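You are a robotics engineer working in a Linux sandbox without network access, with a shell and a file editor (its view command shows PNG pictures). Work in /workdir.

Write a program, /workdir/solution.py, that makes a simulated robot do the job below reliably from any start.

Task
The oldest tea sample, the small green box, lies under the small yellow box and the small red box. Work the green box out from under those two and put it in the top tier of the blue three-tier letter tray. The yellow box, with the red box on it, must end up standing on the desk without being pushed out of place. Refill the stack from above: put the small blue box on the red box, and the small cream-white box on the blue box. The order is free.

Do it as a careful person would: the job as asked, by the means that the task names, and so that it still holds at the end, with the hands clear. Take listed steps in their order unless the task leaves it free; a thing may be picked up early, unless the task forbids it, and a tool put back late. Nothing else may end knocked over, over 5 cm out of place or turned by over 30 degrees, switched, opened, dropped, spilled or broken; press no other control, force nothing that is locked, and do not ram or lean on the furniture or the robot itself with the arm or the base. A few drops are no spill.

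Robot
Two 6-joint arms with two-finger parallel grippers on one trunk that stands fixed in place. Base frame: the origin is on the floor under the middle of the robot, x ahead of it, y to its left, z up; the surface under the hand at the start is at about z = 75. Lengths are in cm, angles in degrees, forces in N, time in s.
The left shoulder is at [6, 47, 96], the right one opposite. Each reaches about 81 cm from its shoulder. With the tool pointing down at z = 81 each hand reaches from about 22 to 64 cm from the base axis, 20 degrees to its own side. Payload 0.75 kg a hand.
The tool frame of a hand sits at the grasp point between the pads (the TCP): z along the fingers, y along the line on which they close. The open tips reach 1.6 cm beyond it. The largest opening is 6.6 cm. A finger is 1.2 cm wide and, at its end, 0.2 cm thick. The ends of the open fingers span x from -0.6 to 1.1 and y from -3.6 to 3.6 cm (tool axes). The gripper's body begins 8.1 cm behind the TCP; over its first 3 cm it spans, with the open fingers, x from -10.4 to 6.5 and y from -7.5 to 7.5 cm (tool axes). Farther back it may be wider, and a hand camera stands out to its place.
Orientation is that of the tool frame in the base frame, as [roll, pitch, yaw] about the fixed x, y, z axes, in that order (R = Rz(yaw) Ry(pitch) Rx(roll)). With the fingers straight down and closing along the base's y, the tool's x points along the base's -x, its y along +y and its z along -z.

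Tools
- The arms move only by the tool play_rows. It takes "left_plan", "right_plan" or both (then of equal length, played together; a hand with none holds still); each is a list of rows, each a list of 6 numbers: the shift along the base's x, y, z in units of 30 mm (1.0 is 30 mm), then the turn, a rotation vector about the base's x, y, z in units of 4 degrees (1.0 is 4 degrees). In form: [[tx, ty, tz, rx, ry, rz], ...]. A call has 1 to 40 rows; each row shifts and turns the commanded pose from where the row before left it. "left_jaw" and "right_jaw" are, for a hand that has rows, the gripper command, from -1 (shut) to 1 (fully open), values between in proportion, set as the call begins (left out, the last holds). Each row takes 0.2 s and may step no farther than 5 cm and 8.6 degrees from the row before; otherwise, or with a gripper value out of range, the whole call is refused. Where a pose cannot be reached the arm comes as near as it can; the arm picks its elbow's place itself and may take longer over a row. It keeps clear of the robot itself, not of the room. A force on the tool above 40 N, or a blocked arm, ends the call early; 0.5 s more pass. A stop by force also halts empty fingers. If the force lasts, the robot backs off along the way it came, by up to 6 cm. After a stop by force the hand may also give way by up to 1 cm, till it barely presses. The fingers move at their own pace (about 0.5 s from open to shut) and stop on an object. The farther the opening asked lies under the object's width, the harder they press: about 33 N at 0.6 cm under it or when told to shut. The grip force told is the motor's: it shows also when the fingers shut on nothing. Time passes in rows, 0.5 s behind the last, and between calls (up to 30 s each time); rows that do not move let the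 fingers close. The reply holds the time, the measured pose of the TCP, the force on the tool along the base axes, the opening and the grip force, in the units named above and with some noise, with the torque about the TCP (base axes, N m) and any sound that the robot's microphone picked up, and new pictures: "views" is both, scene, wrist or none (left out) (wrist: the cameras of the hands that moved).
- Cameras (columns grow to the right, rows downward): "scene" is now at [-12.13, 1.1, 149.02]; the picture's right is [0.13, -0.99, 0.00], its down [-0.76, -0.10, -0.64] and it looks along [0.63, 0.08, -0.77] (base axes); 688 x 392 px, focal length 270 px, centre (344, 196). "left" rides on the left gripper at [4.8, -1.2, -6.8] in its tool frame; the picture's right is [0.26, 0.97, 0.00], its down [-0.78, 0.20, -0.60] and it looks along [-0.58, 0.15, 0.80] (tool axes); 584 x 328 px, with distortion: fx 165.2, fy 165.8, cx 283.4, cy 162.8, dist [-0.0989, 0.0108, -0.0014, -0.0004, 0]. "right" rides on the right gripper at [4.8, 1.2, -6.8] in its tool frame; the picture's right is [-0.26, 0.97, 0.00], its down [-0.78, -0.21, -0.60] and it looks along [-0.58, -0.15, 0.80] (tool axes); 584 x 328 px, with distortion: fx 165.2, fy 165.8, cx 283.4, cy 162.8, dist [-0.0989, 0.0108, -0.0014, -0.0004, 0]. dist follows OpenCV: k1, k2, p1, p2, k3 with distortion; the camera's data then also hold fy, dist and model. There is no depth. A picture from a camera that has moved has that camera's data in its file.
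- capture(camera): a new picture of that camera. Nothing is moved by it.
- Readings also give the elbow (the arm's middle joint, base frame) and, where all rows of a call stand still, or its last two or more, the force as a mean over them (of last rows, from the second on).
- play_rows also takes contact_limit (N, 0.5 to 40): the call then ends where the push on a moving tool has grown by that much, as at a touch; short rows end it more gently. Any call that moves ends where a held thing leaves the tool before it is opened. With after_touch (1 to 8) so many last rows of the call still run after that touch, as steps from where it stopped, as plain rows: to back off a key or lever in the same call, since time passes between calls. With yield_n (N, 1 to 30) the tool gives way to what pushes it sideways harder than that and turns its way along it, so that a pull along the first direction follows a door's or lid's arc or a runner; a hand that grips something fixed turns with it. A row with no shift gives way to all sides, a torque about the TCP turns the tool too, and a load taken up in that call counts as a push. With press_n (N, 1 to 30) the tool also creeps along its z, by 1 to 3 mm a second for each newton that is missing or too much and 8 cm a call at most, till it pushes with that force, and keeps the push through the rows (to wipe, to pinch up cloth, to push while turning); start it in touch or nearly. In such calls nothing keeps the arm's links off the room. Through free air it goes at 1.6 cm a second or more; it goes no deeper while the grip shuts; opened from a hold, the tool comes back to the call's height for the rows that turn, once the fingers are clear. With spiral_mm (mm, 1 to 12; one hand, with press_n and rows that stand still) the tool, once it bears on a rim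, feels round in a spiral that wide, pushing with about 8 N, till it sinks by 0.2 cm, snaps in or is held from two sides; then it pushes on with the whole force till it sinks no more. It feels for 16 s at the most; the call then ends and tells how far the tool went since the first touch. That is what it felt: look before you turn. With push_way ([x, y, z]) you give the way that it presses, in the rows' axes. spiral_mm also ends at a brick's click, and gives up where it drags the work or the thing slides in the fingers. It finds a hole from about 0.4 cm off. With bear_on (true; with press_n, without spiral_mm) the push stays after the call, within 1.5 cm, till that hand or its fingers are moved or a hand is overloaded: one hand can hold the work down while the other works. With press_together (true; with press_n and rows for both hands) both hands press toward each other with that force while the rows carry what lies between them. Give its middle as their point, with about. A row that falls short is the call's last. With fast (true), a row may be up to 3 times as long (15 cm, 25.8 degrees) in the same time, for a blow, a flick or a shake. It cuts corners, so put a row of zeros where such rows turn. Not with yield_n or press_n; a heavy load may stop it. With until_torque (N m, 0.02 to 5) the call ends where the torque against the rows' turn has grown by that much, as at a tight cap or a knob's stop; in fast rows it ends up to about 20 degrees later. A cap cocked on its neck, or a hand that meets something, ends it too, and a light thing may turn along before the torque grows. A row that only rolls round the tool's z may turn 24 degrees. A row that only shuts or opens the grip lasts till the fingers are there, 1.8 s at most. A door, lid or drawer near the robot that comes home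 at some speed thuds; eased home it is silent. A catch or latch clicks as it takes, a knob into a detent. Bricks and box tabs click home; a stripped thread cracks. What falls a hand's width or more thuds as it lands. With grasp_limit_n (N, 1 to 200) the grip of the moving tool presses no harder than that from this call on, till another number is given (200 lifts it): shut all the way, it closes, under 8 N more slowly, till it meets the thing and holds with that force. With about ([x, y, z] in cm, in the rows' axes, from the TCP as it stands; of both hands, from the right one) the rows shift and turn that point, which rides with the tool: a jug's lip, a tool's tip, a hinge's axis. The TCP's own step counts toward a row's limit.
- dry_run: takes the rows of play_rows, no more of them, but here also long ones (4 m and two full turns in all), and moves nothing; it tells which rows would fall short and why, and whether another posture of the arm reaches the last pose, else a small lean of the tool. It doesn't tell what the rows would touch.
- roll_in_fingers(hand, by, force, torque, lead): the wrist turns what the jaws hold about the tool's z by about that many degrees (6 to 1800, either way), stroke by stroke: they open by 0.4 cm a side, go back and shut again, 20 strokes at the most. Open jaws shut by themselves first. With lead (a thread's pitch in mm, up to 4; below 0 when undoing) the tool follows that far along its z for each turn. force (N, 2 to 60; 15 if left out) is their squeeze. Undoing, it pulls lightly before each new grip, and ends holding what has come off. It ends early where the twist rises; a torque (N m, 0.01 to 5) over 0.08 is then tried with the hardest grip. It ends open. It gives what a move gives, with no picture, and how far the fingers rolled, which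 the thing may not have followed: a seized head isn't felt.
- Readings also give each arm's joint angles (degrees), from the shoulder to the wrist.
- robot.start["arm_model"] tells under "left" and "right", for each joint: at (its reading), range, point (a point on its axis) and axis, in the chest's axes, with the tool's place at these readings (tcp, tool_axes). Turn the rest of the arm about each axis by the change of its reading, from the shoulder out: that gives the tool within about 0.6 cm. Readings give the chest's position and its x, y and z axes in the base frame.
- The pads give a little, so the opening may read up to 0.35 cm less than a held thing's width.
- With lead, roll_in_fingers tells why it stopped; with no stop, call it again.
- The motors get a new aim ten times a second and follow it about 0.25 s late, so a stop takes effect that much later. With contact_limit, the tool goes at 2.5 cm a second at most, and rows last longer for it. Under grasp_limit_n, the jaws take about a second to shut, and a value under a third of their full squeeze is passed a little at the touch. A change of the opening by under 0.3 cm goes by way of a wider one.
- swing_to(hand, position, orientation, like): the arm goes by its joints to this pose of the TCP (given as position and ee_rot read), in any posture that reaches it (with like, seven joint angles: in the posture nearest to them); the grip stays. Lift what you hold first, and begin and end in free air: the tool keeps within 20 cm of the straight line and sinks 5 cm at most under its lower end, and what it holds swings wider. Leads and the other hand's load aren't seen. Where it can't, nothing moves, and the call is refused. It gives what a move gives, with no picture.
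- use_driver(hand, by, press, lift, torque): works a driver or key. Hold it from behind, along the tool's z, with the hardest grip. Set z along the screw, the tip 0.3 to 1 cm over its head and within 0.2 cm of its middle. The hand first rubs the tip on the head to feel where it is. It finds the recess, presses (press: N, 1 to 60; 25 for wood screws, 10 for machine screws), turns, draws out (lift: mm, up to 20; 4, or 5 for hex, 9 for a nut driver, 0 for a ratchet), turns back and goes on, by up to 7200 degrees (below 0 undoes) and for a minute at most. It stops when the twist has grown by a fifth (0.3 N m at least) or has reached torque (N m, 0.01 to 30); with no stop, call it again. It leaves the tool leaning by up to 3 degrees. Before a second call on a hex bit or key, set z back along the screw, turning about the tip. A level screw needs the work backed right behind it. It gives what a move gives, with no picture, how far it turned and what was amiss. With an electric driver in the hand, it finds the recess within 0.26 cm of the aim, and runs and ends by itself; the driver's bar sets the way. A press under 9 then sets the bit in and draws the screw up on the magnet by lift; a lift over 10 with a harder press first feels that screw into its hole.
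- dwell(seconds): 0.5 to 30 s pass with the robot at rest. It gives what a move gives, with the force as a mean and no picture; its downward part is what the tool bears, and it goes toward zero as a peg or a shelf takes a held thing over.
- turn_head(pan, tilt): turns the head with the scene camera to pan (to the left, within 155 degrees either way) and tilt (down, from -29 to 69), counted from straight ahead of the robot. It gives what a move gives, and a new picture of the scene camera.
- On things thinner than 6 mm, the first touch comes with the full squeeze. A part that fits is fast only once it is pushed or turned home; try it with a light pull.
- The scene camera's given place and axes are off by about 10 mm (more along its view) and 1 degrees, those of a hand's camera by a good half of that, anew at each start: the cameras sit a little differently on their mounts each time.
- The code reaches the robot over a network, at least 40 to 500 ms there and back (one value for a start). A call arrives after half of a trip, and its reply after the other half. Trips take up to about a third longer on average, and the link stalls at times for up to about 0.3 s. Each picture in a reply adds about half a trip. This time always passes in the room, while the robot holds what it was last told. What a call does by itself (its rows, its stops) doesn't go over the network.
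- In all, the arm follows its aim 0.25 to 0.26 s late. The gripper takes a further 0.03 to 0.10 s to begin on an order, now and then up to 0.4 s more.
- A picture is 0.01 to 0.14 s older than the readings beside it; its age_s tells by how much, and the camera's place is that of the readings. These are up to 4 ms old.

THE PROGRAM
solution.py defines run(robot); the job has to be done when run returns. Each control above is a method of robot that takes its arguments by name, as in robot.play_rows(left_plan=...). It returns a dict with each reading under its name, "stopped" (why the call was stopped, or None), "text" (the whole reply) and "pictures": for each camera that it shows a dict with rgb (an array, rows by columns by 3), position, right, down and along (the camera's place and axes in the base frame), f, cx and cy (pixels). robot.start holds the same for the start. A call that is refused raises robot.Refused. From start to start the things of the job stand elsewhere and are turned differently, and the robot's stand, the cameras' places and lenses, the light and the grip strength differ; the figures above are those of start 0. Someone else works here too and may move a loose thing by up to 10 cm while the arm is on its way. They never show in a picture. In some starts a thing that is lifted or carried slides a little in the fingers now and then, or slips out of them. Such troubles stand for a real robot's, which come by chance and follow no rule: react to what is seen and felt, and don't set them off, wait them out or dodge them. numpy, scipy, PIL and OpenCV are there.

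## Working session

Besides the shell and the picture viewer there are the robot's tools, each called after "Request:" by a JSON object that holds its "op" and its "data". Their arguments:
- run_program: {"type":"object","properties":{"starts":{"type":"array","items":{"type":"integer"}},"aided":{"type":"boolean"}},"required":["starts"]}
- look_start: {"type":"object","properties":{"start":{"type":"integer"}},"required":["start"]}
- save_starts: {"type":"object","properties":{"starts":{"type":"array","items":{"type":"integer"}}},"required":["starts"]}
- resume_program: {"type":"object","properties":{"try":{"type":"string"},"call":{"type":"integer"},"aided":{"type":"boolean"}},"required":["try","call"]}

Start 0 reads:
time_s: 0.0
left_position: [26.12, 12.77, 109.81]
left_ee_rot: [179.4, -0.3, -180.0]
left_wrist_force: [-0.6, 0.1, -0.4]
left_ft_torque: [-0.07, 0.02, 0.05]
left_width: 6.6
left_gripper_force: 0.1
left_joint angles: [59.6, 8.6, 0.0, 71.8, 0.0, 100.3, 59.5]
left_elbow: [11.32, 38.09, 124.82]
right_position: [25.95, -12.95, 109.81]
right_ee_rot: [-179.5, -0.3, -179.9]
right_wrist_force: [0.1, 0.7, 0.9]
right_ft_torque: [0.05, -0.05, 0.01]
right_width: 6.6
right_gripper_force: 0.0
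right_joint angles: [59.6, 8.0, 0.0, 72.6, 0.0, 100.0, 59.5]
right_elbow: [11.1, -38.3, 124.89]
chest position: [-0.01, 0.01, 96.02]
chest axes: [[1.0, -0.0002, 0.0], [0.0002, 1.0, 0.0], [0.0, 0.0, 1.0]]
head pan, tilt: [7.3, 50.3]
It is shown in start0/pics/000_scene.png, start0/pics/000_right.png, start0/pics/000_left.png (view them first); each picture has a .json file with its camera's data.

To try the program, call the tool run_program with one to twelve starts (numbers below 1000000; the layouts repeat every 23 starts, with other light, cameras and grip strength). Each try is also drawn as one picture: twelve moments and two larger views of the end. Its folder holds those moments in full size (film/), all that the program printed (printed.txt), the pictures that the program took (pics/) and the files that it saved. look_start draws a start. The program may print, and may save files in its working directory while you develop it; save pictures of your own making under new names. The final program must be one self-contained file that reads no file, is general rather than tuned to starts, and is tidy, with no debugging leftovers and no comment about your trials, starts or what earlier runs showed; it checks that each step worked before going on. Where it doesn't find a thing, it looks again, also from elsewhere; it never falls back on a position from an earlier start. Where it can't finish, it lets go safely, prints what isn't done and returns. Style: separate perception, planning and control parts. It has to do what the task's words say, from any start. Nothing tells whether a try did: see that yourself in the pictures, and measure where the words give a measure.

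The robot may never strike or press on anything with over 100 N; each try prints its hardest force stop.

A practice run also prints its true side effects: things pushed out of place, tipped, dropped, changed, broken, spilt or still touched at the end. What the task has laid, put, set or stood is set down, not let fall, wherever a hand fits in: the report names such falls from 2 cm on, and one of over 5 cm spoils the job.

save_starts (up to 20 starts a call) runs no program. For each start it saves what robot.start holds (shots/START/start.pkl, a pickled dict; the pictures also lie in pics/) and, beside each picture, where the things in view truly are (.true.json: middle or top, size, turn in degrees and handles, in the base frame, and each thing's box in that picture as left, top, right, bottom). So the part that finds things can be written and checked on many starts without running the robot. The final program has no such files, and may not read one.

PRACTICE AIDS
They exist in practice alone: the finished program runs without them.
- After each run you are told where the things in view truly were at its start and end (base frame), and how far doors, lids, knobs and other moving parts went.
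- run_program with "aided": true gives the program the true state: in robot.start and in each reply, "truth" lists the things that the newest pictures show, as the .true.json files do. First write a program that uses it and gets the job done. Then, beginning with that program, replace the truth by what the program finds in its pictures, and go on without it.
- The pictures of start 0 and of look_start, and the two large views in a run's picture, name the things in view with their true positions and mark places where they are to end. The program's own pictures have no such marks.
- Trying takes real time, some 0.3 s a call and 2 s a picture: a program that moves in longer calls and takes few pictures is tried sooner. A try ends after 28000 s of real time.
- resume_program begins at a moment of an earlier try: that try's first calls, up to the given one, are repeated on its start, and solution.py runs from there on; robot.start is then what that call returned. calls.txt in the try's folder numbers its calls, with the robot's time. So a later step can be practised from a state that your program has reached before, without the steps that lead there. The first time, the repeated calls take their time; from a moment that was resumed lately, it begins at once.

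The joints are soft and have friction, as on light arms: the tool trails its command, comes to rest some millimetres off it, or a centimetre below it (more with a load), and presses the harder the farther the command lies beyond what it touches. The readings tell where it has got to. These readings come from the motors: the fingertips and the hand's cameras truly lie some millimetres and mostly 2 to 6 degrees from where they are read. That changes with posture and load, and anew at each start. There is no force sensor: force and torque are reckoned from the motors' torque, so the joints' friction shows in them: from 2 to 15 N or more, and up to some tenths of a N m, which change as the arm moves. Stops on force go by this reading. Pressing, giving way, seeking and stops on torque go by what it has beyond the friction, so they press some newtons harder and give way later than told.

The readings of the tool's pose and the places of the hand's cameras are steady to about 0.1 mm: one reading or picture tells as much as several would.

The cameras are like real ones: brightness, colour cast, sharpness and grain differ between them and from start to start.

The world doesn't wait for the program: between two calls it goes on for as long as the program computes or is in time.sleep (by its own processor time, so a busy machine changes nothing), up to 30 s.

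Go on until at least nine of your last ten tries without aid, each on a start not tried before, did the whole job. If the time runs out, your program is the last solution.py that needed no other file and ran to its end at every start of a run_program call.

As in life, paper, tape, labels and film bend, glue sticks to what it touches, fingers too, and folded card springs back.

```bash
cd /workdir; ls -laR . | head -50; cat start0/pics/*.json; nproc; free -g; python3 -c "import numpy, scipy, cv2, PIL; print(numpy.__version__, scipy.__version__, cv2.__version__, PIL.__version__)"; python3 --version; pip list 2>/dev/null
```

```text
.:
total 16
drwxr-xr-x  4 agent agent 4096 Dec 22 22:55 .
drwxr-xr-x 22 root  root  4096 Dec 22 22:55 ..
drwxr-xr-x  2 agent agent 4096 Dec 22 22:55 pics
drwxr-xr-x  3 agent agent 4096 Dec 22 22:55 start0

./pics:
total 8
drwxr-xr-x 2 agent agent 4096 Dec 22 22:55 .
drwxr-xr-x 4 agent agent 4096 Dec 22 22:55 ..

./start0:
total 12
drwxr-xr-x 3 agent agent 4096 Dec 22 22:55 .
drwxr-xr-x 4 agent agent 4096 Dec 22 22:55 ..
drwxr-xr-x 2 agent agent 4096 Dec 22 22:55 pics

./start0/pics:
total 976
drwxr-xr-x 2 agent agent   4096 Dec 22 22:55 .
drwxr-xr-x 3 agent agent   4096 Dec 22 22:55 ..
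-rw-r--r-- 1 agent agent    274 Jan  1  1970 000_left.json
-rw-r--r-- 1 agent agent 272043 Jan  1  1970 000_left.png
-rw-r--r-- 1 agent agent    275 Jan  1  1970 000_right.json
-rw-r--r-- 1 agent agent 295431 Jan  1  1970 000_right.png
-rw-r--r-- 1 agent agent    193 Jan  1  1970 000_scene.json
-rw-r--r-- 1 agent agent 402471 Jan  1  1970 000_scene.png
{"position": [21.41, 11.4, 116.57], "right": [-0.2547, 0.9669, 0.0105], "down": [0.7781, 0.1985, 0.596], "along": [0.5743, 0.1599, -0.8029], "f": 165.2, "cx": 283.4, "cy": 162.8, "fy": 165.8, "dist": [-0.0989, 0.0108, -0.0014, -0.0004, 0], "model": "radial", "age_s": 0.095}{"position": [21.21, -11.57, 116.61], "right": [0.2544, 0.967, -0.01], "down": [0.7781, -0.1985, 0.596], "along": [0.5744, -0.1594, -0.8029], "f": 165.2, "cx": 283.4, "cy": 162.8, "fy": 165.8, "dist": [-0.0989, 0.0108, -0.0014, -0.0004, 0], "model": "radial", "age_s": 0.102}{"position": [-12.13, 1.1, 149.02], "right": [0.1268, -0.9919, 0.0], "down": [-0.7629, -0.0975, -0.6392], "along": [0.634, 0.081, -0.7691], "f": 270.3, "cx": 344.0, "cy": 196.0, "age_s": 0.085}2
               total        used        free      shared  buff/cache   available
Mem:               3           0           3           0           0           3
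Swap:              0           0           0
2.3.5 1.16.1 4.12.0 12.3.0
Python 3.13.15
```

View /workdir/start0/pics/000_scene.png

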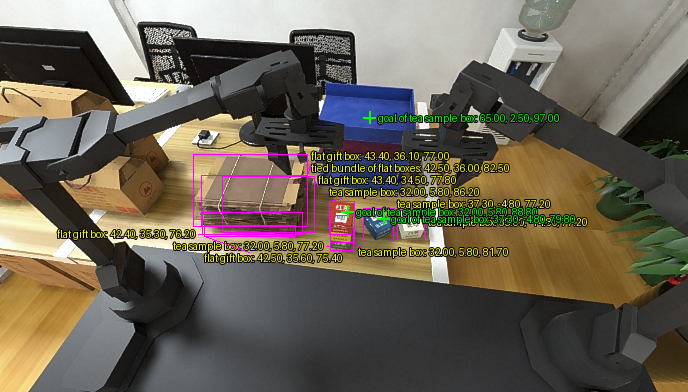

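View /workdir/start0/pics/000_left.png

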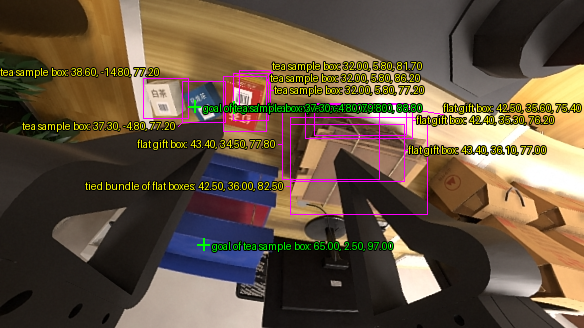

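View /workdir/start0/pics/000_right.png

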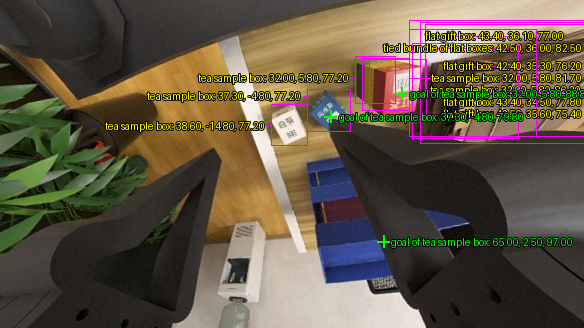

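Request:
{"op": "save_starts", "data": {"starts": [0,1,2,3,4,5,6,7,8,9,10,11]}}

```text
shots/0: start.pkl, pics/000_scene.true.json, pics/000_right.true.json, pics/000_left.true.json
shots/1: start.pkl, pics/000_scene.true.json, pics/000_right.true.json, pics/000_left.true.json
shots/2: start.pkl, pics/000_scene.true.json, pics/000_right.true.json, pics/000_left.true.json
shots/3: start.pkl, pics/000_scene.true.json, pics/000_right.true.json, pics/000_left.true.json
shots/4: start.pkl, pics/000_scene.true.json, pics/000_right.true.json, pics/000_left.true.json
shots/5: start.pkl, pics/000_scene.true.json, pics/000_right.true.json, pics/000_left.true.json
shots/6: start.pkl, pics/000_scene.true.json, pics/000_right.true.json, pics/000_left.true.json
shots/7: start.pkl, pics/000_scene.true.json, pics/000_right.true.json, pics/000_left.true.json
shots/8: start.pkl, pics/000_scene.true.json, pics/000_right.true.json, pics/000_left.true.json
shots/9: start.pkl, pics/000_scene.true.json, pics/000_right.true.json, pics/000_left.true.json
shots/10: start.pkl, pics/000_scene.true.json, pics/000_right.true.json, pics/000_left.true.json
shots/11: start.pkl, pics/000_scene.true.json, pics/000_right.true.json, pics/000_left.true.json
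```

```bash
cd /workdir; ls -R shots/0; cat shots/0/pics/000_scene.true.json; echo; cat shots/0/pics/000_right.true.json; python3 -c "
import pickle
s=pickle.load(open('shots/0/start.pkl','rb'))
for k,v in s.items():
    if k=='pictures':
        for c,p in v.items(): print(c,{a:(b if a!='rgb' else b.shape) for a,b in p.items()})
    else: print(k,repr(v))
"
```

```text
shots/0:
pics
start.pkl

shots/0/pics:
000_left.json
000_left.png
000_left.true.json
000_right.json
000_right.png
000_right.true.json
000_scene.json
000_scene.png
000_scene.true.json
{"time_s": 0.0, "things": [{"name": "tea sample box", "centre": [32.0, 5.8, 77.2], "size": [6.0, 7.5, 4.5], "yaw": -90.0, "tilt": 0, "foot_top_z": [75.0, 79.5], "box": [330, 227, 353, 250]}, {"name": "out-tray stack upper tier", "top": [65.0, 2.5, 97.0], "size": [28.0, 22.0], "yaw": -90.0}, {"name": "tea sample box", "centre": [37.3, -4.8, 77.2], "size": [6.0, 7.5, 4.5], "yaw": 126.0, "tilt": 0, "foot_top_z": [75.0, 79.5], "box": [363, 208, 393, 241]}, {"name": "tea sample box", "centre": [32.0, 5.8, 86.2], "size": [6.0, 7.5, 4.5], "yaw": -90.0, "tilt": 0, "foot_top_z": [84.0, 88.5], "box": [329, 201, 354, 234]}, {"name": "tea sample box", "centre": [38.6, -14.8, 77.2], "size": [6.0, 7.5, 4.5], "yaw": 103.0, "tilt": 0, "foot_top_z": [75.0, 79.5], "box": [397, 210, 424, 239]}, {"name": "tea sample box", "centre": [32.0, 5.8, 81.7], "size": [6.0, 7.5, 4.5], "yaw": -90.0, "tilt": 0, "foot_top_z": [79.5, 84.0], "box": [330, 215, 354, 242]}, {"name": "tied bundle of flat boxes", "centre": [42.5, 36.0, 82.5], "size": [30.0, 23.0, 8.7], "yaw": -86.0, "tilt": 0, "foot_top_z": [78.2, 86.9], "box": [193, 154, 307, 226]}, {"name": "flat gift box", "centre": [43.4, 34.5, 77.8], "size": [30.0, 23.0, 0.8], "yaw": -94.0, "tilt": 0, "foot_top_z":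 [77.4, 78.2], "box": [222, 176, 314, 232]}, {"name": "flat gift box", "centre": [42.4, 35.3, 76.2], "size": [30.0, 23.0, 0.8], "yaw": -90.0, "tilt": 0, "foot_top_z": [75.8, 76.6], "box": [202, 212, 302, 234]}, {"name": "flat gift box", "centre": [43.4, 36.1, 77.0], "size": [30.0, 23.0, 0.8], "yaw": -87.0, "tilt": 0, "foot_top_z": [76.6, 77.4], "box": [201, 175, 307, 226]}, {"name": "flat gift box", "centre": [42.5, 35.6, 75.4], "size": [30.0, 23.0, 0.8], "yaw": -90.0, "tilt": 0, "foot_top_z": [75.0, 75.8], "box": [204, 225, 295, 236]}]}
{"time_s": 0.0, "things": [{"name": "tea sample box", "centre": [32.0, 5.8, 77.2], "size": [6.0, 7.5, 4.5], "yaw": -90.0, "tilt": 0, "foot_top_z": [75.0, 79.5], "box": [355, 56, 395, 103]}, {"name": "out-tray stack upper tier", "top": [65.0, 2.5, 97.0], "size": [28.0, 22.0], "yaw": -90.0}, {"name": "tea sample box", "centre": [37.3, -4.8, 77.2], "size": [6.0, 7.5, 4.5], "yaw": 126.0, "tilt": 0, "foot_top_z": [75.0, 79.5], "box": [307, 89, 350, 131]}, {"name": "tea sample box", "centre": [32.0, 5.8, 86.2], "size": [6.0, 7.5, 4.5], "yaw": -90.0, "tilt": 0, "foot_top_z": [84.0, 88.5], "box": [369, 59, 426, 119]}, {"name": "tea sample box", "centre": [38.6, -14.8, 77.2], "size": [6.0, 7.5, 4.5], "yaw": 103.0, "tilt": 0, "foot_top_z": [75.0, 79.5], "box": [271, 104, 307, 145]}, {"name": "tea sample box", "centre": [32.0, 5.8, 81.7], "size": [6.0, 7.5, 4.5], "yaw": -90.0, "tilt": 0, "foot_top_z": [79.5, 84.0], "box": [362, 58, 409, 110]}, {"name": "tied bundle of flat boxes", "centre": [42.5, 36.0, 82.5], "size": [30.0, 23.0, 8.7], "yaw": -86.0, "tilt": 0, "foot_top_z": [78.2, 86.9], "box": [420, 22, 597, 143]}, {"name": "flat gift box", "centre": [43.4, 34.5, 77.8], "size": [30.0, 23.0, 0.8], "yaw": -94.0, "tilt": 0, "foot_top_z": [77.4, 78.2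], "box": [412, 43, 518, 138]}, {"name": "flat gift box", "centre": [42.4, 35.3, 76.2], "size": [30.0, 23.0, 0.8], "yaw": -90.0, "tilt": 0, "foot_top_z": [75.8, 76.6], "box": [409, 20, 589, 136]}, {"name": "flat gift box", "centre": [43.4, 36.1, 77.0], "size": [30.0, 23.0, 0.8], "yaw": -87.0, "tilt": 0, "foot_top_z": [76.6, 77.4], "box": [425, 24, 588, 92]}, {"name": "flat gift box", "centre": [42.5, 35.6, 75.4], "size": [30.0, 23.0, 0.8], "yaw": -90.0, "tilt": 0, "foot_top_z": [75.0, 75.8], "box": [409, 29, 536, 136]}]}stopped None
text 'time_s: 0.0\nleft_position: [26.12, 12.77, 109.81]\nleft_ee_rot: [179.4, -0.3, -180.0]\nleft_wrist_force: [-0.6, 0.1, -0.4]\nleft_ft_torque: [-0.07, 0.02, 0.05]\nleft_width: 6.6\nleft_gripper_force: 0.1\nleft_joint angles: [59.6, 8.6, 0.0, 71.8, 0.0, 100.3, 59.5]\nleft_elbow: [11.32, 38.09, 124.82]\nright_position: [25.95, -12.95, 109.81]\nright_ee_rot: [-179.5, -0.3, -179.9]\nright_wrist_force: [0.1, 0.7, 0.9]\nright_ft_torque: [0.05, -0.05, 0.01]\nright_width: 6.6\nright_gripper_force: 0.0\nright_joint angles: [59.6, 8.0, 0.0, 72.6, 0.0, 100.0, 59.5]\nright_elbow: [11.1, -38.3, 124.89]\nchest position: [-0.01, 0.01, 96.02]\nchest axes: [[1.0, -0.0002, 0.0], [0.0002, 1.0, 0.0], [0.0, 0.0, 1.0]]\nhead pan, tilt: [7.3, 50.3]'
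time_s 0.0
left_position [26.12, 12.77, 109.81]
left_ee_rot [179.4, -0.3, -180.0]
left_wrist_force [-0.6, 0.1, -0.4]
left_ft_torque [-0.07, 0.02, 0.05]
left_width 6.6
left_gripper_force 0.1
left_joint angles [59.6, 8.6, 0.0, 71.8, 0.0, 100.3, 59.5]
left_elbow [11.32, 38.09, 124.82]
right_position [25.95, -12.95, 109.81]
right_ee_rot [-179.5, -0.3, -179.9]
right_wrist_force [0.1, 0.7, 0.9]
right_ft_torque [0.05, -0.05, 0.01]
right_width 6.6
right_gripper_force 0.0
right_joint angles [59.6, 8.0, 0.0, 72.6, 0.0, 100.0, 59.5]
right_elbow [11.1, -38.3, 124.89]
chest position [-0.01, 0.01, 96.02]
chest axes [[1.0, -0.0002, 0.0], [0.0002, 1.0, 0.0], [0.0, 0.0, 1.0]]
head pan, tilt [7.3, 50.3]
scene {'position': array([-12.13,   1.1 , 149.02]), 'right': array([ 0.1268, -0.9919,  0.    ]), 'down': array([-0.7629, -0.0975, -0.6392]), 'along': array([ 0.634 ,  0.081 , -0.7691]), 'f': 270.3, 'cx': 344.0, 'cy': 196.0, 'age_s': 0.085, 'rgb': (392, 688, 3)}
right {'position': array([ 21.21, -11.57, 116.61]), 'right': array([ 0.2544,  0.967 , -0.01  ]), 'down': array([ 0.7781, -0.1985,  0.596 ]), 'along': array([ 0.5744, -0.1594, -0.8029]), 'f': 165.2, 'cx': 283.4, 'cy': 162.8, 'fy': 165.8, 'dist': array([-0.0989,  0.0108, -0.0014, -0.0004,  0.    ]), 'model': 'radial', 'age_s': 0.102, 'rgb': (328, 584, 3)}
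left {'position': array([ 21.41,  11.4 , 116.57]), 'right': array([-0.2547,  0.9669,  0.0105]), 'down': array([0.7781, 0.1985, 0.596 ]), 'along': array([ 0.5743,  0.1599, -0.8029]), 'f': 165.2, 'cx': 283.4, 'cy': 162.8, 'fy': 165.8, 'dist': array([-0.0989,  0.0108, -0.0014, -0.0004,  0.    ]), 'model': 'radial', 'age_s': 0.095, 'rgb': (328, 584, 3)}
arm_model {'left': {'at': [59.59, 8.57, 0.01, 71.84, -0.04, 100.28, 59.5], 'range': [[-175.0, 175.0], [-104.0, 70.0], [0.0, 0.0], [2.0, 178.0], [-175.0, 175.0], [-105.0, 126.0], [-175.0, 175.0]], 'point': [[6.0, 47.0, -4.8], [6.0, 47.0, 0.0], [6.0, 47.0, 0.0], [11.24, 38.07, 28.78], [21.22, 21.06, 32.11], [26.22, 12.55, 33.77], [26.16, 12.67, 23.3]], 'axis': [[0.0, 0.0, -1.0], [0.8625, 0.5061, 0.0], [0.0, 0.0, 0.0], [0.8625, 0.5061, 0.0], [-0.4991, 0.8504, -0.1665], [0.8624, 0.5062, 0.0008], [0.0055, -0.0108, 0.9999]], 'slides': [False, False, False, False, False, False, False], 'tcp': [26.11, 12.77, 13.8], 'tool_axes': [[-1.0, 0.0006, 0.0047], [0.0006, 0.9999, 0.0108], [-0.0047, 0.0108, -0.9999]]}, 'right': {'at': [59.63, 8.0, 0.0, 72.59, 0.02, 99.97, 59.47], 'range': [[-175.0, 175.0], [-104.0, 70.0], [0.0, 0.0], [2.0, 178.0], [-175.0, 175.0], [-105.0, 126.0], [-175.0, 175.0]], 'point': [[6.0, -47.0, -4.81], [6.0, -47.0, 0.0], [6.0, -47.0, 0.0], [11.09, -38.31, 28.88], [21.07, -21.28, 32.15], [26.05, -12.77, 33.78], [26.0, -12.86, 23.31]], 'axis': [[0.0, 0.0, 1.0], [-0.8628, 0.5055, 0.0], [0.0, 0.0, 0.0], [-0.8628, 0.5055, 0.0], [0.4987, 0.8512, 0.1634], [-0.8628, 0.5055, 0.0003], [-0.0052, -0.0082, -1.0]], 'slides': [False, False, False, False, False, False, False], 'tcp': [25.96, -12.94, 13.81], 'tool_axes': [[-1.0, -0.0021, 0.0045], [-0.0022, 1.0, -0.0082], [-0.0044, -0.0082, -1.0]]}}
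```

Request:
{"op": "save_starts", "data": {"starts": [12,13,14,15,16,17,18,19,20,21,22]}}

```text
shots/12: start.pkl, pics/000_scene.true.json, pics/000_right.true.json, pics/000_left.true.json
shots/13: start.pkl, pics/000_scene.true.json, pics/000_right.true.json, pics/000_left.true.json
shots/14: start.pkl, pics/000_scene.true.json, pics/000_right.true.json, pics/000_left.true.json
shots/15: start.pkl, pics/000_scene.true.json, pics/000_right.true.json, pics/000_left.true.json
shots/16: start.pkl, pics/000_scene.true.json, pics/000_right.true.json, pics/000_left.true.json
shots/17: start.pkl, pics/000_scene.true.json, pics/000_right.true.json, pics/000_left.true.json
shots/18: start.pkl, pics/000_scene.true.json, pics/000_right.true.json, pics/000_left.true.json
shots/19: start.pkl, pics/000_scene.true.json, pics/000_right.true.json, pics/000_left.true.json
shots/20: start.pkl, pics/000_scene.true.json, pics/000_right.true.json, pics/000_left.true.json
shots/21: start.pkl, pics/000_scene.true.json, pics/000_right.true.json, pics/000_left.true.json
shots/22: start.pkl, pics/000_scene.true.json, pics/000_right.true.json, pics/000_left.true.json
```

```bash
cd /workdir; python3 -c "
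import pickle, json
for i in range(23):
    s=pickle.load(open(f'shots/{i}/start.pkl','rb'))
    t=json.load(open(f'shots/{i}/pics/000_scene.true.json'))['things']
    print(i, s['head pan, tilt'], s['left_position'], s['right_position'], s['chest position'], round(s['pictures']['scene']['f'],1), round(s['pictures']['left']['f'],1))
    for x in t:
        if 'flat gift' in x['name']: continue
        print('    ',x['name'][:14],x.get('centre',x.get('top')),x['size'],x['yaw'])
"
mkdir -p view; python3 -c "
from PIL import Image
ims=[Image.open(f'/workdir/shots/{i}/pics/000_scene.png') for i in range(23)]
for k in range(0,23,6):
    W=Image.new('RGB',(688*2,392*3))
    for j,im in enumerate(ims[k:k+6]): W.paste(im,((j%2)*688,(j//2)*392))
    W.save(f'/workdir/view/scenes{k}.png')
"
```

```text
0 [7.3, 50.3] [26.12, 12.77, 109.81] [25.95, -12.95, 109.81] [-0.01, 0.01, 96.02] 270.3 165.2
     tea sample box [32.0, 5.8, 77.2] [6.0, 7.5, 4.5] -90.0
     out-tray stack [65.0, 2.5, 97.0] [28.0, 22.0] -90.0
     tea sample box [37.3, -4.8, 77.2] [6.0, 7.5, 4.5] 126.0
     tea sample box [32.0, 5.8, 86.2] [6.0, 7.5, 4.5] -90.0
     tea sample box [38.6, -14.8, 77.2] [6.0, 7.5, 4.5] 103.0
     tea sample box [32.0, 5.8, 81.7] [6.0, 7.5, 4.5] -90.0
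     tied bundle of [42.5, 36.0, 82.5] [30.0, 23.0, 8.7] -86.0
1 [-17.2, 51.9] [27.75, 8.5, 109.77] [31.3, -16.64, 109.75] [-0.01, 0.01, 95.99] 273.9 165.2
     tea sample box [32.0, 5.8, 77.2] [6.0, 7.5, 4.5] -90.0
     out-tray stack [65.0, 2.5, 97.0] [28.0, 22.0] -90.0
     tea sample box [40.9, -6.6, 77.2] [6.0, 7.5, 4.5] 52.0
     tea sample box [32.0, 5.8, 86.2] [6.0, 7.5, 4.5] -90.0
     tea sample box [24.1, -8.7, 77.2] [6.0, 7.5, 4.5] -69.0
     tea sample box [32.0, 5.8, 81.7] [6.0, 7.5, 4.5] -90.0
     tied bundle of [42.5, 36.0, 82.5] [30.0, 23.0, 8.7] -86.0
     red ledger [65.0, 3.0, 87.4] [27.0, 21.0, 2.5] -90.0
     out-tray stack [65.0, 2.5, 88.3] [30.0, 24.0, 26.6] -90.0
2 [-22.6, 54.3] [28.77, 4.15, 109.65] [34.08, -24.22, 109.87] [0.01, 0.01, 96.01] 242.4 165.2
     tea sample box [32.0, 0.8, 77.2] [6.0, 7.5, 4.5] -90.0
     out-tray stack [65.0, -2.5, 97.0] [28.0, 22.0] -90.0
     tea sample box [29.0, -11.6, 77.2] [6.0, 7.5, 4.5] 169.0
     tea sample box [32.0, 0.8, 86.2] [6.0, 7.5, 4.5] -90.0
     tea sample box [31.7, -22.3, 77.3] [6.0, 7.5, 4.5] -159.0
     tea sample box [32.0, 0.8, 81.7] [6.0, 7.5, 4.5] -90.0
     tied bundle of [42.5, 31.0, 82.5] [30.0, 23.0, 8.7] -86.0
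     red ledger [65.0, -2.0, 87.4] [27.0, 21.0, 2.5] -90.0
     out-tray stack [65.0, -2.5, 88.3] [30.0, 24.0, 26.6] -90.0
3 [-3.8, 46.4] [26.85, 11.0, 109.73] [26.06, -12.71, 113.47] [0.01, 0.02, 96.02] 319.1 165.2
     tea sample box [32.0, 5.8, 77.2] [6.0, 7.5, 4.5] -90.0
     out-tray stack [65.0, 2.5, 97.0] [28.0, 22.0] -90.0
     tea sample box [44.5, -4.5, 77.2] [6.0, 7.5, 4.5] 69.0
     tea sample box [32.0, 5.8, 86.2] [6.0, 7.5, 4.5] -90.0
     tea sample box [26.2, -18.3, 77.3] [6.0, 7.5, 4.5] -75.0
     tea sample box [32.0, 5.8, 81.7] [6.0, 7.5, 4.5] -90.0
     tied bundle of [42.5, 36.0, 82.5] [30.0, 23.0, 8.7] -86.0
4 [-6.4, 49.0] [28.19, 6.91, 109.75] [30.56, -17.97, 109.84] [0.01, -0.01, 96.0] 299.4 165.2
     tea sample box [32.0, 5.8, 77.2] [6.0, 7.5, 4.5] -90.0
     out-tray stack [65.0, 2.5, 97.0] [28.0, 22.0] -90.0
     tea sample box [46.4, -11.2, 77.2] [6.0, 7.5, 4.5] 45.0
     tea sample box [32.0, 5.8, 86.2] [6.0, 7.5, 4.5] -90.0
     tea sample box [31.6, -10.1, 77.2] [6.0, 7.5, 4.5] -176.0
     tea sample box [32.0, 5.8, 81.7] [6.0, 7.5, 4.5] -90.0
     tied bundle of [42.5, 36.0, 82.5] [30.0, 23.0, 8.7] -86.0
     red ledger [65.0, 3.0, 87.4] [27.0, 21.0, 2.5] -90.0
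     out-tray stack [65.0, 2.5, 88.3] [30.0, 24.0, 26.6] -90.0
5 [13.3, 49.1] [26.9, 10.92, 109.68] [39.58, -46.97, 109.23] [0.0, -0.01, 96.01] 315.7 165.2
     tea sample box [32.0, 0.8, 77.2] [6.0, 7.5, 4.5] -90.0
     out-tray stack [65.0, -2.5, 97.0] [28.0, 22.0] -90.0
     tea sample box [47.5, -4.5, 77.2] [6.0, 7.5, 4.5] 8.0
     tea sample box [32.0, 0.8, 86.2] [6.0, 7.5, 4.5] -90.0
     tea sample box [22.6, -16.2, 77.2] [6.0, 7.5, 4.5] 72.0
     tea sample box [32.0, 0.8, 81.7] [6.0, 7.5, 4.5] -90.0
     tied bundle of [42.5, 31.0, 82.5] [30.0, 23.0, 8.7] -86.0
6 [-8.7, 50.6] [27.49, 9.39, 109.75] [30.9, -17.39, 109.81] [-0.01, -0.02, 95.99] 299.8 165.2
     tea sample box [32.0, 5.8, 77.2] [6.0, 7.5, 4.5] -90.0
     out-tray stack [65.0, 2.5, 97.0] [28.0, 22.0] -90.0
     tea sample box [36.7, -9.2, 77.2] [6.0, 7.5, 4.5] -76.0
     tea sample box [32.0, 5.8, 86.2] [6.0, 7.5, 4.5] -90.0
     tea sample box [25.9, -14.0, 77.2] [6.0, 7.5, 4.5] 127.0
     tea sample box [32.0, 5.8, 81.7] [6.0, 7.5, 4.5] -90.0
     tied bundle of [42.5, 36.0, 82.5] [30.0, 23.0, 8.7] -86.0
     red ledger [65.0, 3.0, 87.4] [27.0, 21.0, 2.5] -90.0
     out-tray stack [65.0, 2.5, 88.3] [30.0, 24.0, 26.6] -90.0
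7 [17.5, 52.6] [26.93, 10.95, 109.67] [27.08, -10.43, 109.7] [-0.0, 0.02, 95.99] 262.4 165.2
     tea sample box [32.0, 5.8, 77.2] [6.0, 7.5, 4.5] -90.0
     out-tray stack [65.0, 2.5, 97.0] [28.0, 22.0] -90.0
     tea sample box [44.0, 0.0, 77.2] [6.0, 7.5, 4.5] 0.0
     tea sample box [32.0, 5.8, 86.2] [6.0, 7.5, 4.5] -90.0
     tea sample box [23.3, -7.6, 77.2] [6.0, 7.5, 4.5] 137.0
     tea sample box [32.0, 5.8, 81.7] [6.0, 7.5, 4.5] -90.0
     tied bundle of [42.5, 36.0, 82.5] [30.0, 23.0, 8.7] -86.0
8 [-1.1, 45.3] [28.17, 6.99, 109.71] [26.24, -12.39, 109.74] [0.0, 0.0, 96.0] 266.3 165.2
     tea sample box [32.0, 5.8, 77.2] [6.0, 7.5, 4.5] -90.0
     out-tray stack [65.0, 2.5, 97.0] [28.0, 22.0] -90.0
     tea sample box [35.7, -14.1, 77.2] [6.0, 7.5, 4.5] -44.0
     tea sample box [32.0, 5.8, 86.2] [6.0, 7.5, 4.5] -90.0
     tea sample box [23.9, -8.8, 77.2] [6.0, 7.5, 4.5] -39.0
     tea sample box [32.0, 5.8, 81.7] [6.0, 7.5, 4.5] -90.0
     tied bundle of [42.5, 36.0, 82.5] [30.0, 23.0, 8.7] -86.0
     red ledger [65.0, 3.0, 87.4] [27.0, 21.0, 2.5] -90.0
     out-tray stack [65.0, 2.5, 88.3] [30.0, 24.0, 26.6] -90.0
9 [16.9, 52.3] [28.08, 7.51, 109.76] [34.41, -23.82, 109.83] [0.02, -0.0, 96.01] 245.8 165.2
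     tea sample box [32.0, 0.8, 77.2] [6.0, 7.5, 4.5] -90.0
     out-tray stack [65.0, -2.5, 97.0] [28.0, 22.0] -90.0
     tea sample box [42.3, -17.9, 77.2] [6.0, 7.5, 4.5] -52.0
     tea sample box [32.0, 0.8, 86.2] [6.0, 7.5, 4.5] -90.0
     tea sample box [22.6, -12.5, 77.2] [6.0, 7.5, 4.5] 157.0
     tea sample box [32.0, 0.8, 81.7] [6.0, 7.5, 4.5] -90.0
     tied bundle of [42.5, 31.0, 82.5] [30.0, 23.0, 8.7] -86.0
     out-tray stack [65.0, -2.5, 88.3] [30.0, 24.0, 26.6] -90.0
     red ledger [65.0, -2.0, 87.4] [27.0, 21.0, 2.5] -90.0
10 [11.0, 54.6] [27.94, 7.82, 112.48] [26.93, -10.76, 109.74] [-0.01, -0.01, 96.0] 273.1 165.2
     tea sample box [32.0, 5.8, 77.2] [6.0, 7.5, 4.5] -90.0
     out-tray stack [65.0, 2.5, 97.0] [28.0, 22.0] -90.0
     tea sample box [40.6, -8.9, 77.2] [6.0, 7.5, 4.5] -169.0
     tea sample box [32.0, 5.8, 86.2] [6.0, 7.5, 4.5] -90.0
     tea sample box [23.5, -5.8, 77.2] [6.0, 7.5, 4.5] 156.0
     tea sample box [32.0, 5.8, 81.7] [6.0, 7.5, 4.5] -90.0
     tied bundle of [42.5, 36.0, 82.5] [30.0, 23.0, 8.7] -86.0
11 [-5.8, 54.0] [27.25, 10.03, 109.82] [26.39, -12.09, 109.81] [-0.01, -0.01, 96.02] 284.2 165.2
     tea sample box [32.0, 5.8, 77.2] [6.0, 7.5, 4.5] -90.0
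     out-tray stack [65.0, 2.5, 97.0] [28.0, 22.0] -90.0
     tea sample box [50.0, -18.1, 77.3] [6.0, 7.5, 4.5] 72.0
     tea sample box [32.0, 5.8, 86.2] [6.0, 7.5, 4.5] -90.0
     tea sample box [38.0, -3.6, 77.2] [6.0, 7.5, 4.5] -22.0
     tea sample box [32.0, 5.8, 81.7] [6.0, 7.5, 4.5] -90.0
     tied bundle of [42.5, 36.0, 82.5] [30.0, 23.0, 8.7] -86.0
     red ledger [65.0, 3.0, 87.4] [27.0, 21.0, 2.5] -90.0
     out-tray stack [65.0, 2.5, 88.3] [30.0, 24.0, 26.6] -90.0
12 [-20.8, 47.3] [28.21, 6.83, 109.71] [31.3, -16.65, 109.76] [-0.0, 0.0, 96.01] 247.7 165.2
     tea sample box [32.0, 0.8, 77.2] [6.0, 7.5, 4.5] -90.0
     out-tray stack [65.0, -2.5, 97.0] [28.0, 22.0] -90.0
     tea sample box [41.6, -9.3, 77.2] [6.0, 7.5, 4.5] -47.0
     tea sample box [32.0, 0.8, 86.2] [6.0, 7.5, 4.5] -90.0
     tea sample box [24.3, -15.9, 77.2] [6.0, 7.5, 4.5] 163.0
     tea sample box [32.0, 0.8, 81.7] [6.0, 7.5, 4.5] -90.0
     tied bundle of [42.5, 31.0, 82.5] [30.0, 23.0, 8.7] -86.0
     out-tray stack [65.0, -2.5, 88.3] [30.0, 24.0, 26.6] -90.0
     red ledger [65.0, -2.0, 87.4] [27.0, 21.0, 2.5] -90.0
13 [-6.6, 46.5] [27.8, 8.32, 109.7] [31.48, -16.26, 109.79] [0.0, -0.01, 95.99] 318.0 165.2
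     tea sample box [32.0, 5.8, 77.2] [6.0, 7.5, 4.5] -90.0
     out-tray stack [65.0, 2.5, 97.0] [28.0, 22.0] -90.0
     tea sample box [38.7, -10.8, 77.2] [6.0, 7.5, 4.5] -142.0
     tea sample box [32.0, 5.8, 86.2] [6.0, 7.5, 4.5] -90.0
     tea sample box [23.1, -17.8, 77.3] [6.0, 7.5, 4.5] 47.0
     tea sample box [32.0, 5.8, 81.7] [6.0, 7.5, 4.5] -90.0
     tied bundle of [42.5, 36.0, 82.5] [30.0, 23.0, 8.7] -86.0
     out-tray stack [65.0, 2.5, 88.3] [30.0, 24.0, 26.6] -90.0
     red ledger [65.0, 3.0, 87.4] [27.0, 21.0, 2.5] -90.0
14 [4.7, 56.6] [26.91, 10.86, 109.69] [29.99, -18.88, 112.73] [0.01, -0.0, 96.0] 262.9 165.2
     tea sample box [32.0, 5.8, 77.2] [6.0, 7.5, 4.5] -90.0
     out-tray stack [65.0, 2.5, 97.0] [28.0, 22.0] -90.0
     tea sample box [41.2, -13.4, 77.2] [6.0, 7.5, 4.5] -99.0
     tea sample box [32.0, 5.8, 86.2] [6.0, 7.5, 4.5] -90.0
     tea sample box [23.2, -13.4, 77.2] [6.0, 7.5, 4.5] 121.0
     tea sample box [32.0, 5.8, 81.7] [6.0, 7.5, 4.5] -90.0
     tied bundle of [42.5, 36.0, 82.5] [30.0, 23.0, 8.7] -86.0
     red ledger [65.0, 3.0, 87.4] [27.0, 21.0, 2.5] -90.0
15 [21.3, 54.6] [26.61, 11.69, 112.23] [26.36, -12.1, 112.82] [0.0, -0.01, 95.99] 283.9 165.2
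     tea sample box [32.0, 5.8, 77.2] [6.0, 7.5, 4.5] -90.0
     out-tray stack [65.0, 2.5, 97.0] [28.0, 22.0] -90.0
     tea sample box [42.2, -5.7, 77.2] [6.0, 7.5, 4.5] 171.0
     tea sample box [32.0, 5.8, 86.2] [6.0, 7.5, 4.5] -90.0
     tea sample box [25.8, -13.1, 77.2] [6.0, 7.5, 4.5] 36.0
     tea sample box [32.0, 5.8, 81.7] [6.0, 7.5, 4.5] -90.0
     tied bundle of [42.5, 36.0, 82.5] [30.0, 23.0, 8.7] -86.0
16 [-16.4, 47.1] [28.35, 6.21, 109.69] [31.35, -16.53, 109.82] [-0.01, -0.0, 96.0] 318.0 165.2
     tea sample box [32.0, 5.8, 77.2] [6.0, 7.5, 4.5] -90.0
     out-tray stack [65.0, 2.5, 97.0] [28.0, 22.0] -90.0
     tea sample box [39.9, -10.5, 77.2] [6.0, 7.5, 4.5] 149.0
     tea sample box [32.0, 5.8, 86.2] [6.0, 7.5, 4.5] -90.0
     tea sample box [29.5, -14.9, 77.2] [6.0, 7.5, 4.5] -105.0
     tea sample box [32.0, 5.8, 81.7] [6.0, 7.5, 4.5] -90.0
     tied bundle of [42.5, 36.0, 82.5] [30.0, 23.0, 8.7] -86.0
     red ledger [65.0, 3.0, 87.4] [27.0, 21.0, 2.5] -90.0
     out-tray stack [65.0, 2.5, 88.3] [30.0, 24.0, 26.6] -90.0
17 [21.2, 52.7] [26.52, 11.8, 113.64] [25.93, -12.93, 113.26] [0.01, -0.0, 96.01] 277.2 165.2
     tea sample box [32.0, 5.8, 77.2] [6.0, 7.5, 4.5] -90.0
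     out-tray stack [65.0, 2.5, 97.0] [28.0, 22.0] -90.0
     tea sample box [46.8, -14.2, 77.2] [6.0, 7.5, 4.5] -136.0
     tea sample box [32.0, 5.8, 86.2] [6.0, 7.5, 4.5] -90.0
     tea sample box [29.8, -4.8, 77.2] [6.0, 7.5, 4.5] 49.0
     tea sample box [32.0, 5.8, 81.7] [6.0, 7.5, 4.5] -90.0
     tied bundle of [42.5, 36.0, 82.5] [30.0, 23.0, 8.7] -86.0
18 [-18.6, 55.8] [26.22, 12.41, 112.08] [30.94, -17.32, 109.74] [0.01, -0.0, 95.99] 298.6 165.2
     tea sample box [32.0, 5.8, 77.2] [6.0, 7.5, 4.5] -90.0
     out-tray stack [65.0, 2.5, 97.0] [28.0, 22.0] -90.0
     tea sample box [43.9, -5.2, 77.2] [6.0, 7.5, 4.5] 90.0
     tea sample box [32.0, 5.8, 86.2] [6.0, 7.5, 4.5] -90.0
     tea sample box [23.9, -13.6, 77.2] [6.0, 7.5, 4.5] -21.0
     tea sample box [32.0, 5.8, 81.7] [6.0, 7.5, 4.5] -90.0
     tied bundle of [42.5, 36.0, 82.5] [30.0, 23.0, 8.7] -86.0
19 [-24.1, 54.8] [27.92, 7.92, 109.69] [39.66, -46.97, 109.2] [0.01, -0.01, 95.99] 235.1 165.2
     tea sample box [32.0, 5.8, 77.2] [6.0, 7.5, 4.5] -90.0
     out-tray stack [65.0, 2.5, 97.0] [28.0, 22.0] -90.0
     tea sample box [43.4, -4.1, 77.2] [6.0, 7.5, 4.5] 35.0
     tea sample box [32.0, 5.8, 86.2] [6.0, 7.5, 4.5] -90.0
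     tea sample box [22.0, -18.4, 77.3] [6.0, 7.5, 4.5] -77.0
     tea sample box [32.0, 5.8, 81.7] [6.0, 7.5, 4.5] -90.0
     tied bundle of [42.5, 36.0, 82.5] [30.0, 23.0, 8.7] -86.0
     red ledger [65.0, 3.0, 87.4] [27.0, 21.0, 2.5] -90.0
     out-tray stack [65.0, 2.5, 88.3] [30.0, 24.0, 26.6] -90.0
20 [20.4, 54.6] [26.72, 11.4, 109.76] [28.12, -7.09, 109.66] [0.03, 0.01, 95.98] 307.6 165.2
     tea sample box [32.0, 5.8, 77.2] [6.0, 7.5, 4.5] -90.0
     out-tray stack [65.0, 2.5, 97.0] [28.0, 22.0] -90.0
     tea sample box [46.8, 3.0, 77.2] [6.0, 7.5, 4.5] 124.0
     tea sample box [32.0, 5.8, 86.2] [6.0, 7.5, 4.5] -90.0
     tea sample box [22.4, -3.1, 77.2] [6.0, 7.5, 4.5] 7.0
     tea sample box [32.0, 5.8, 81.7] [6.0, 7.5, 4.5] -90.0
     tied bundle of [42.5, 36.0, 82.5] [30.0, 23.0, 8.7] -86.0
     out-tray stack [65.0, 2.5, 88.3] [30.0, 24.0, 26.6] -90.0
     red ledger [65.0, 3.0, 87.4] [27.0, 21.0, 2.5] -90.0
21 [-16.2, 44.1] [28.01, 7.69, 109.76] [33.09, -25.63, 109.82] [-0.02, 0.02, 95.99] 288.5 165.2
     tea sample box [32.0, 0.8, 77.2] [6.0, 7.5, 4.5] -90.0
     out-tray stack [65.0, -2.5, 97.0] [28.0, 22.0] -90.0
     tea sample box [38.6, -18.5, 77.2] [6.0, 7.5, 4.5] 29.0
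     tea sample box [32.0, 0.8, 86.2] [6.0, 7.5, 4.5] -90.0
     tea sample box [28.6, -10.5, 77.2] [6.0, 7.5, 4.5] -85.0
     tea sample box [32.0, 0.8, 81.7] [6.0, 7.5, 4.5] -90.0
     tied bundle of [42.5, 31.0, 82.5] [30.0, 23.0, 8.7] -86.0
     red ledger [65.0, -2.0, 87.4] [27.0, 21.0, 2.5] -90.0
22 [17.8, 51.1] [28.27, 6.48, 109.67] [29.96, -18.89, 109.86] [0.01, 0.0, 96.01] 238.7 165.2
     tea sample box [32.0, 5.8, 77.2] [6.0, 7.5, 4.5] -90.0
     out-tray stack [65.0, 2.5, 97.0] [28.0, 22.0] -90.0
     tea sample box [40.2, -15.7, 77.2] [6.0, 7.5, 4.5] -152.0
     tea sample box [32.0, 5.8, 86.2] [6.0, 7.5, 4.5] -90.0
     tea sample box [28.6, -11.1, 77.2] [6.0, 7.5, 4.5] -51.0
     tea sample box [32.0, 5.8, 81.7] [6.0, 7.5, 4.5] -90.0
     tied bundle of [42.5, 36.0, 82.5] [30.0, 23.0, 8.7] -86.0
     red ledger [65.0, 3.0, 87.4] [27.0, 21.0, 2.5] -90.0
     out-tray stack [65.0, 2.5, 88.3] [30.0, 24.0, 26.6] -90.0
```

View /workdir/view/scenes0.png

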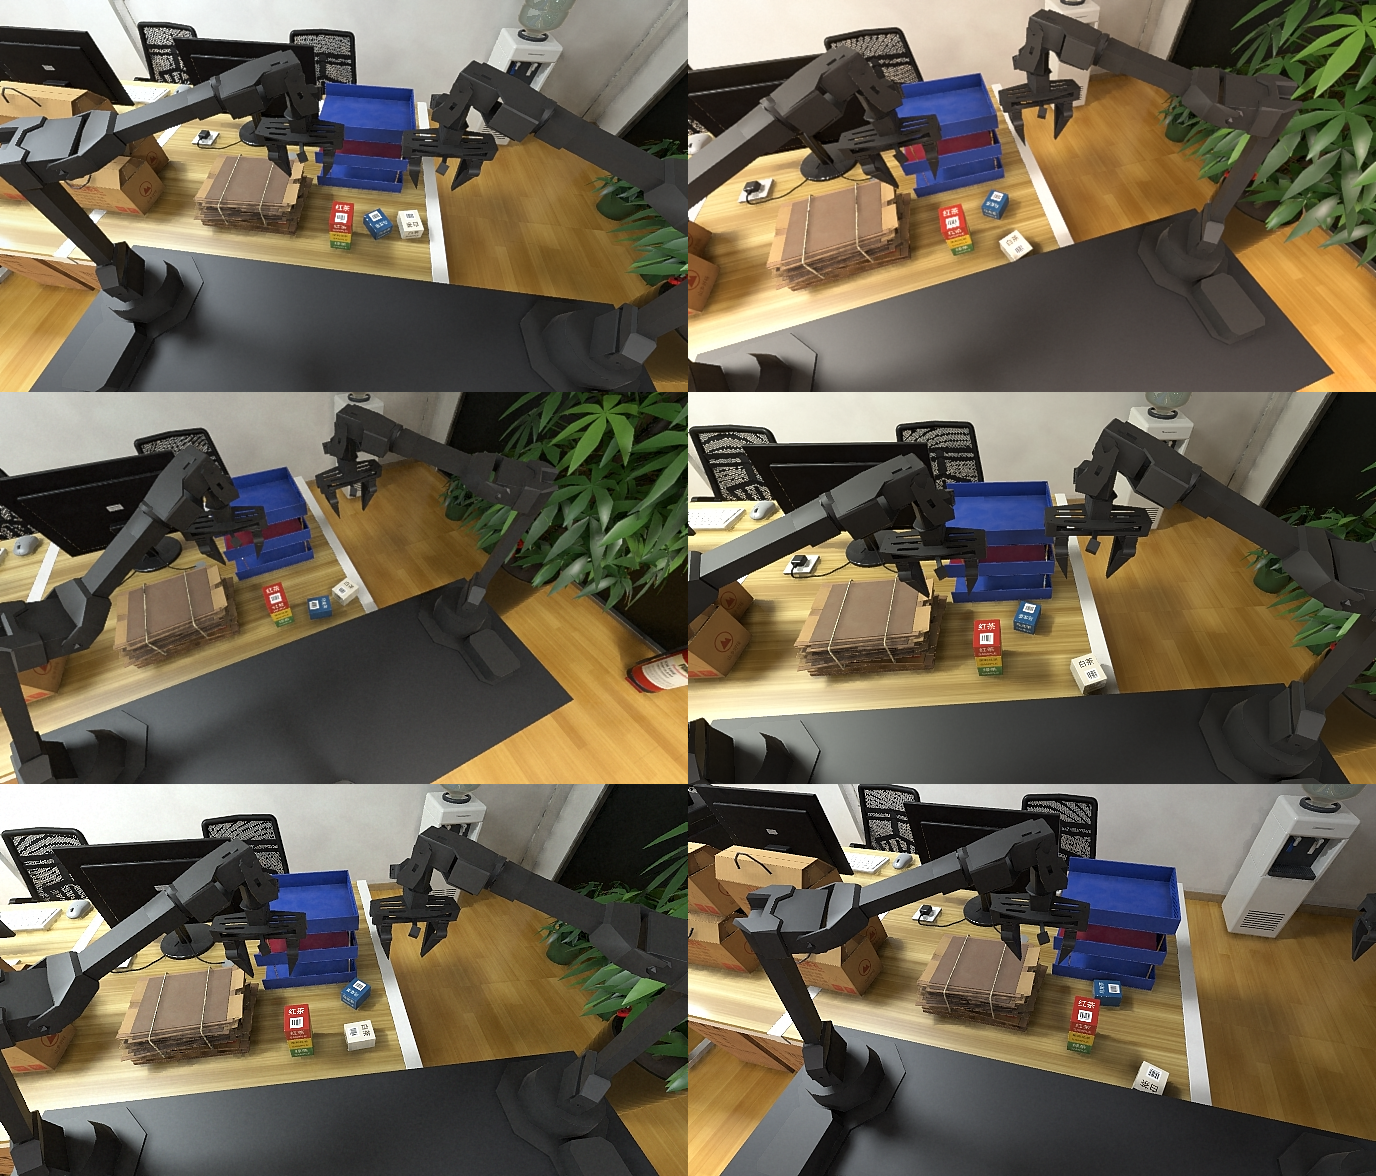

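```bash
cd /workdir; python3 -c "
from PIL import Image
import json
W=Image.new('RGB',(6*260,4*260))
for i in range(23):
    im=Image.open(f'/workdir/shots/{i}/pics/000_scene.png')
    t=[x for x in json.load(open(f'shots/{i}/pics/000_scene.true.json'))['things'] if x['name'].startswith('tea')]
    l=min(x['box'][0] for x in t); r=max(x['box'][2] for x in t); u=min(x['box'][1] for x in t); b=max(x['box'][3] for x in t)
    cx,cy=(l+r)//2,(u+b)//2
    W.paste(im.crop((cx-65,cy-65,cx+65,cy+65)).resize((260,260),Image.BICUBIC),((i%6)*260,(i//6)*260))
W.save('view/crops.png')
W=Image.new('RGB',(584*2,328*3))
for j,i in enumerate([0,3,20]):
    W.paste(Image.open(f'/workdir/shots/{i}/pics/000_left.png'),(0,328*j))
    W.paste(Image.open(f'/workdir/shots/{i}/pics/000_right.png'),(584,328*j))
W.save('view/wr.png')
"
```

```text
(no output)
```

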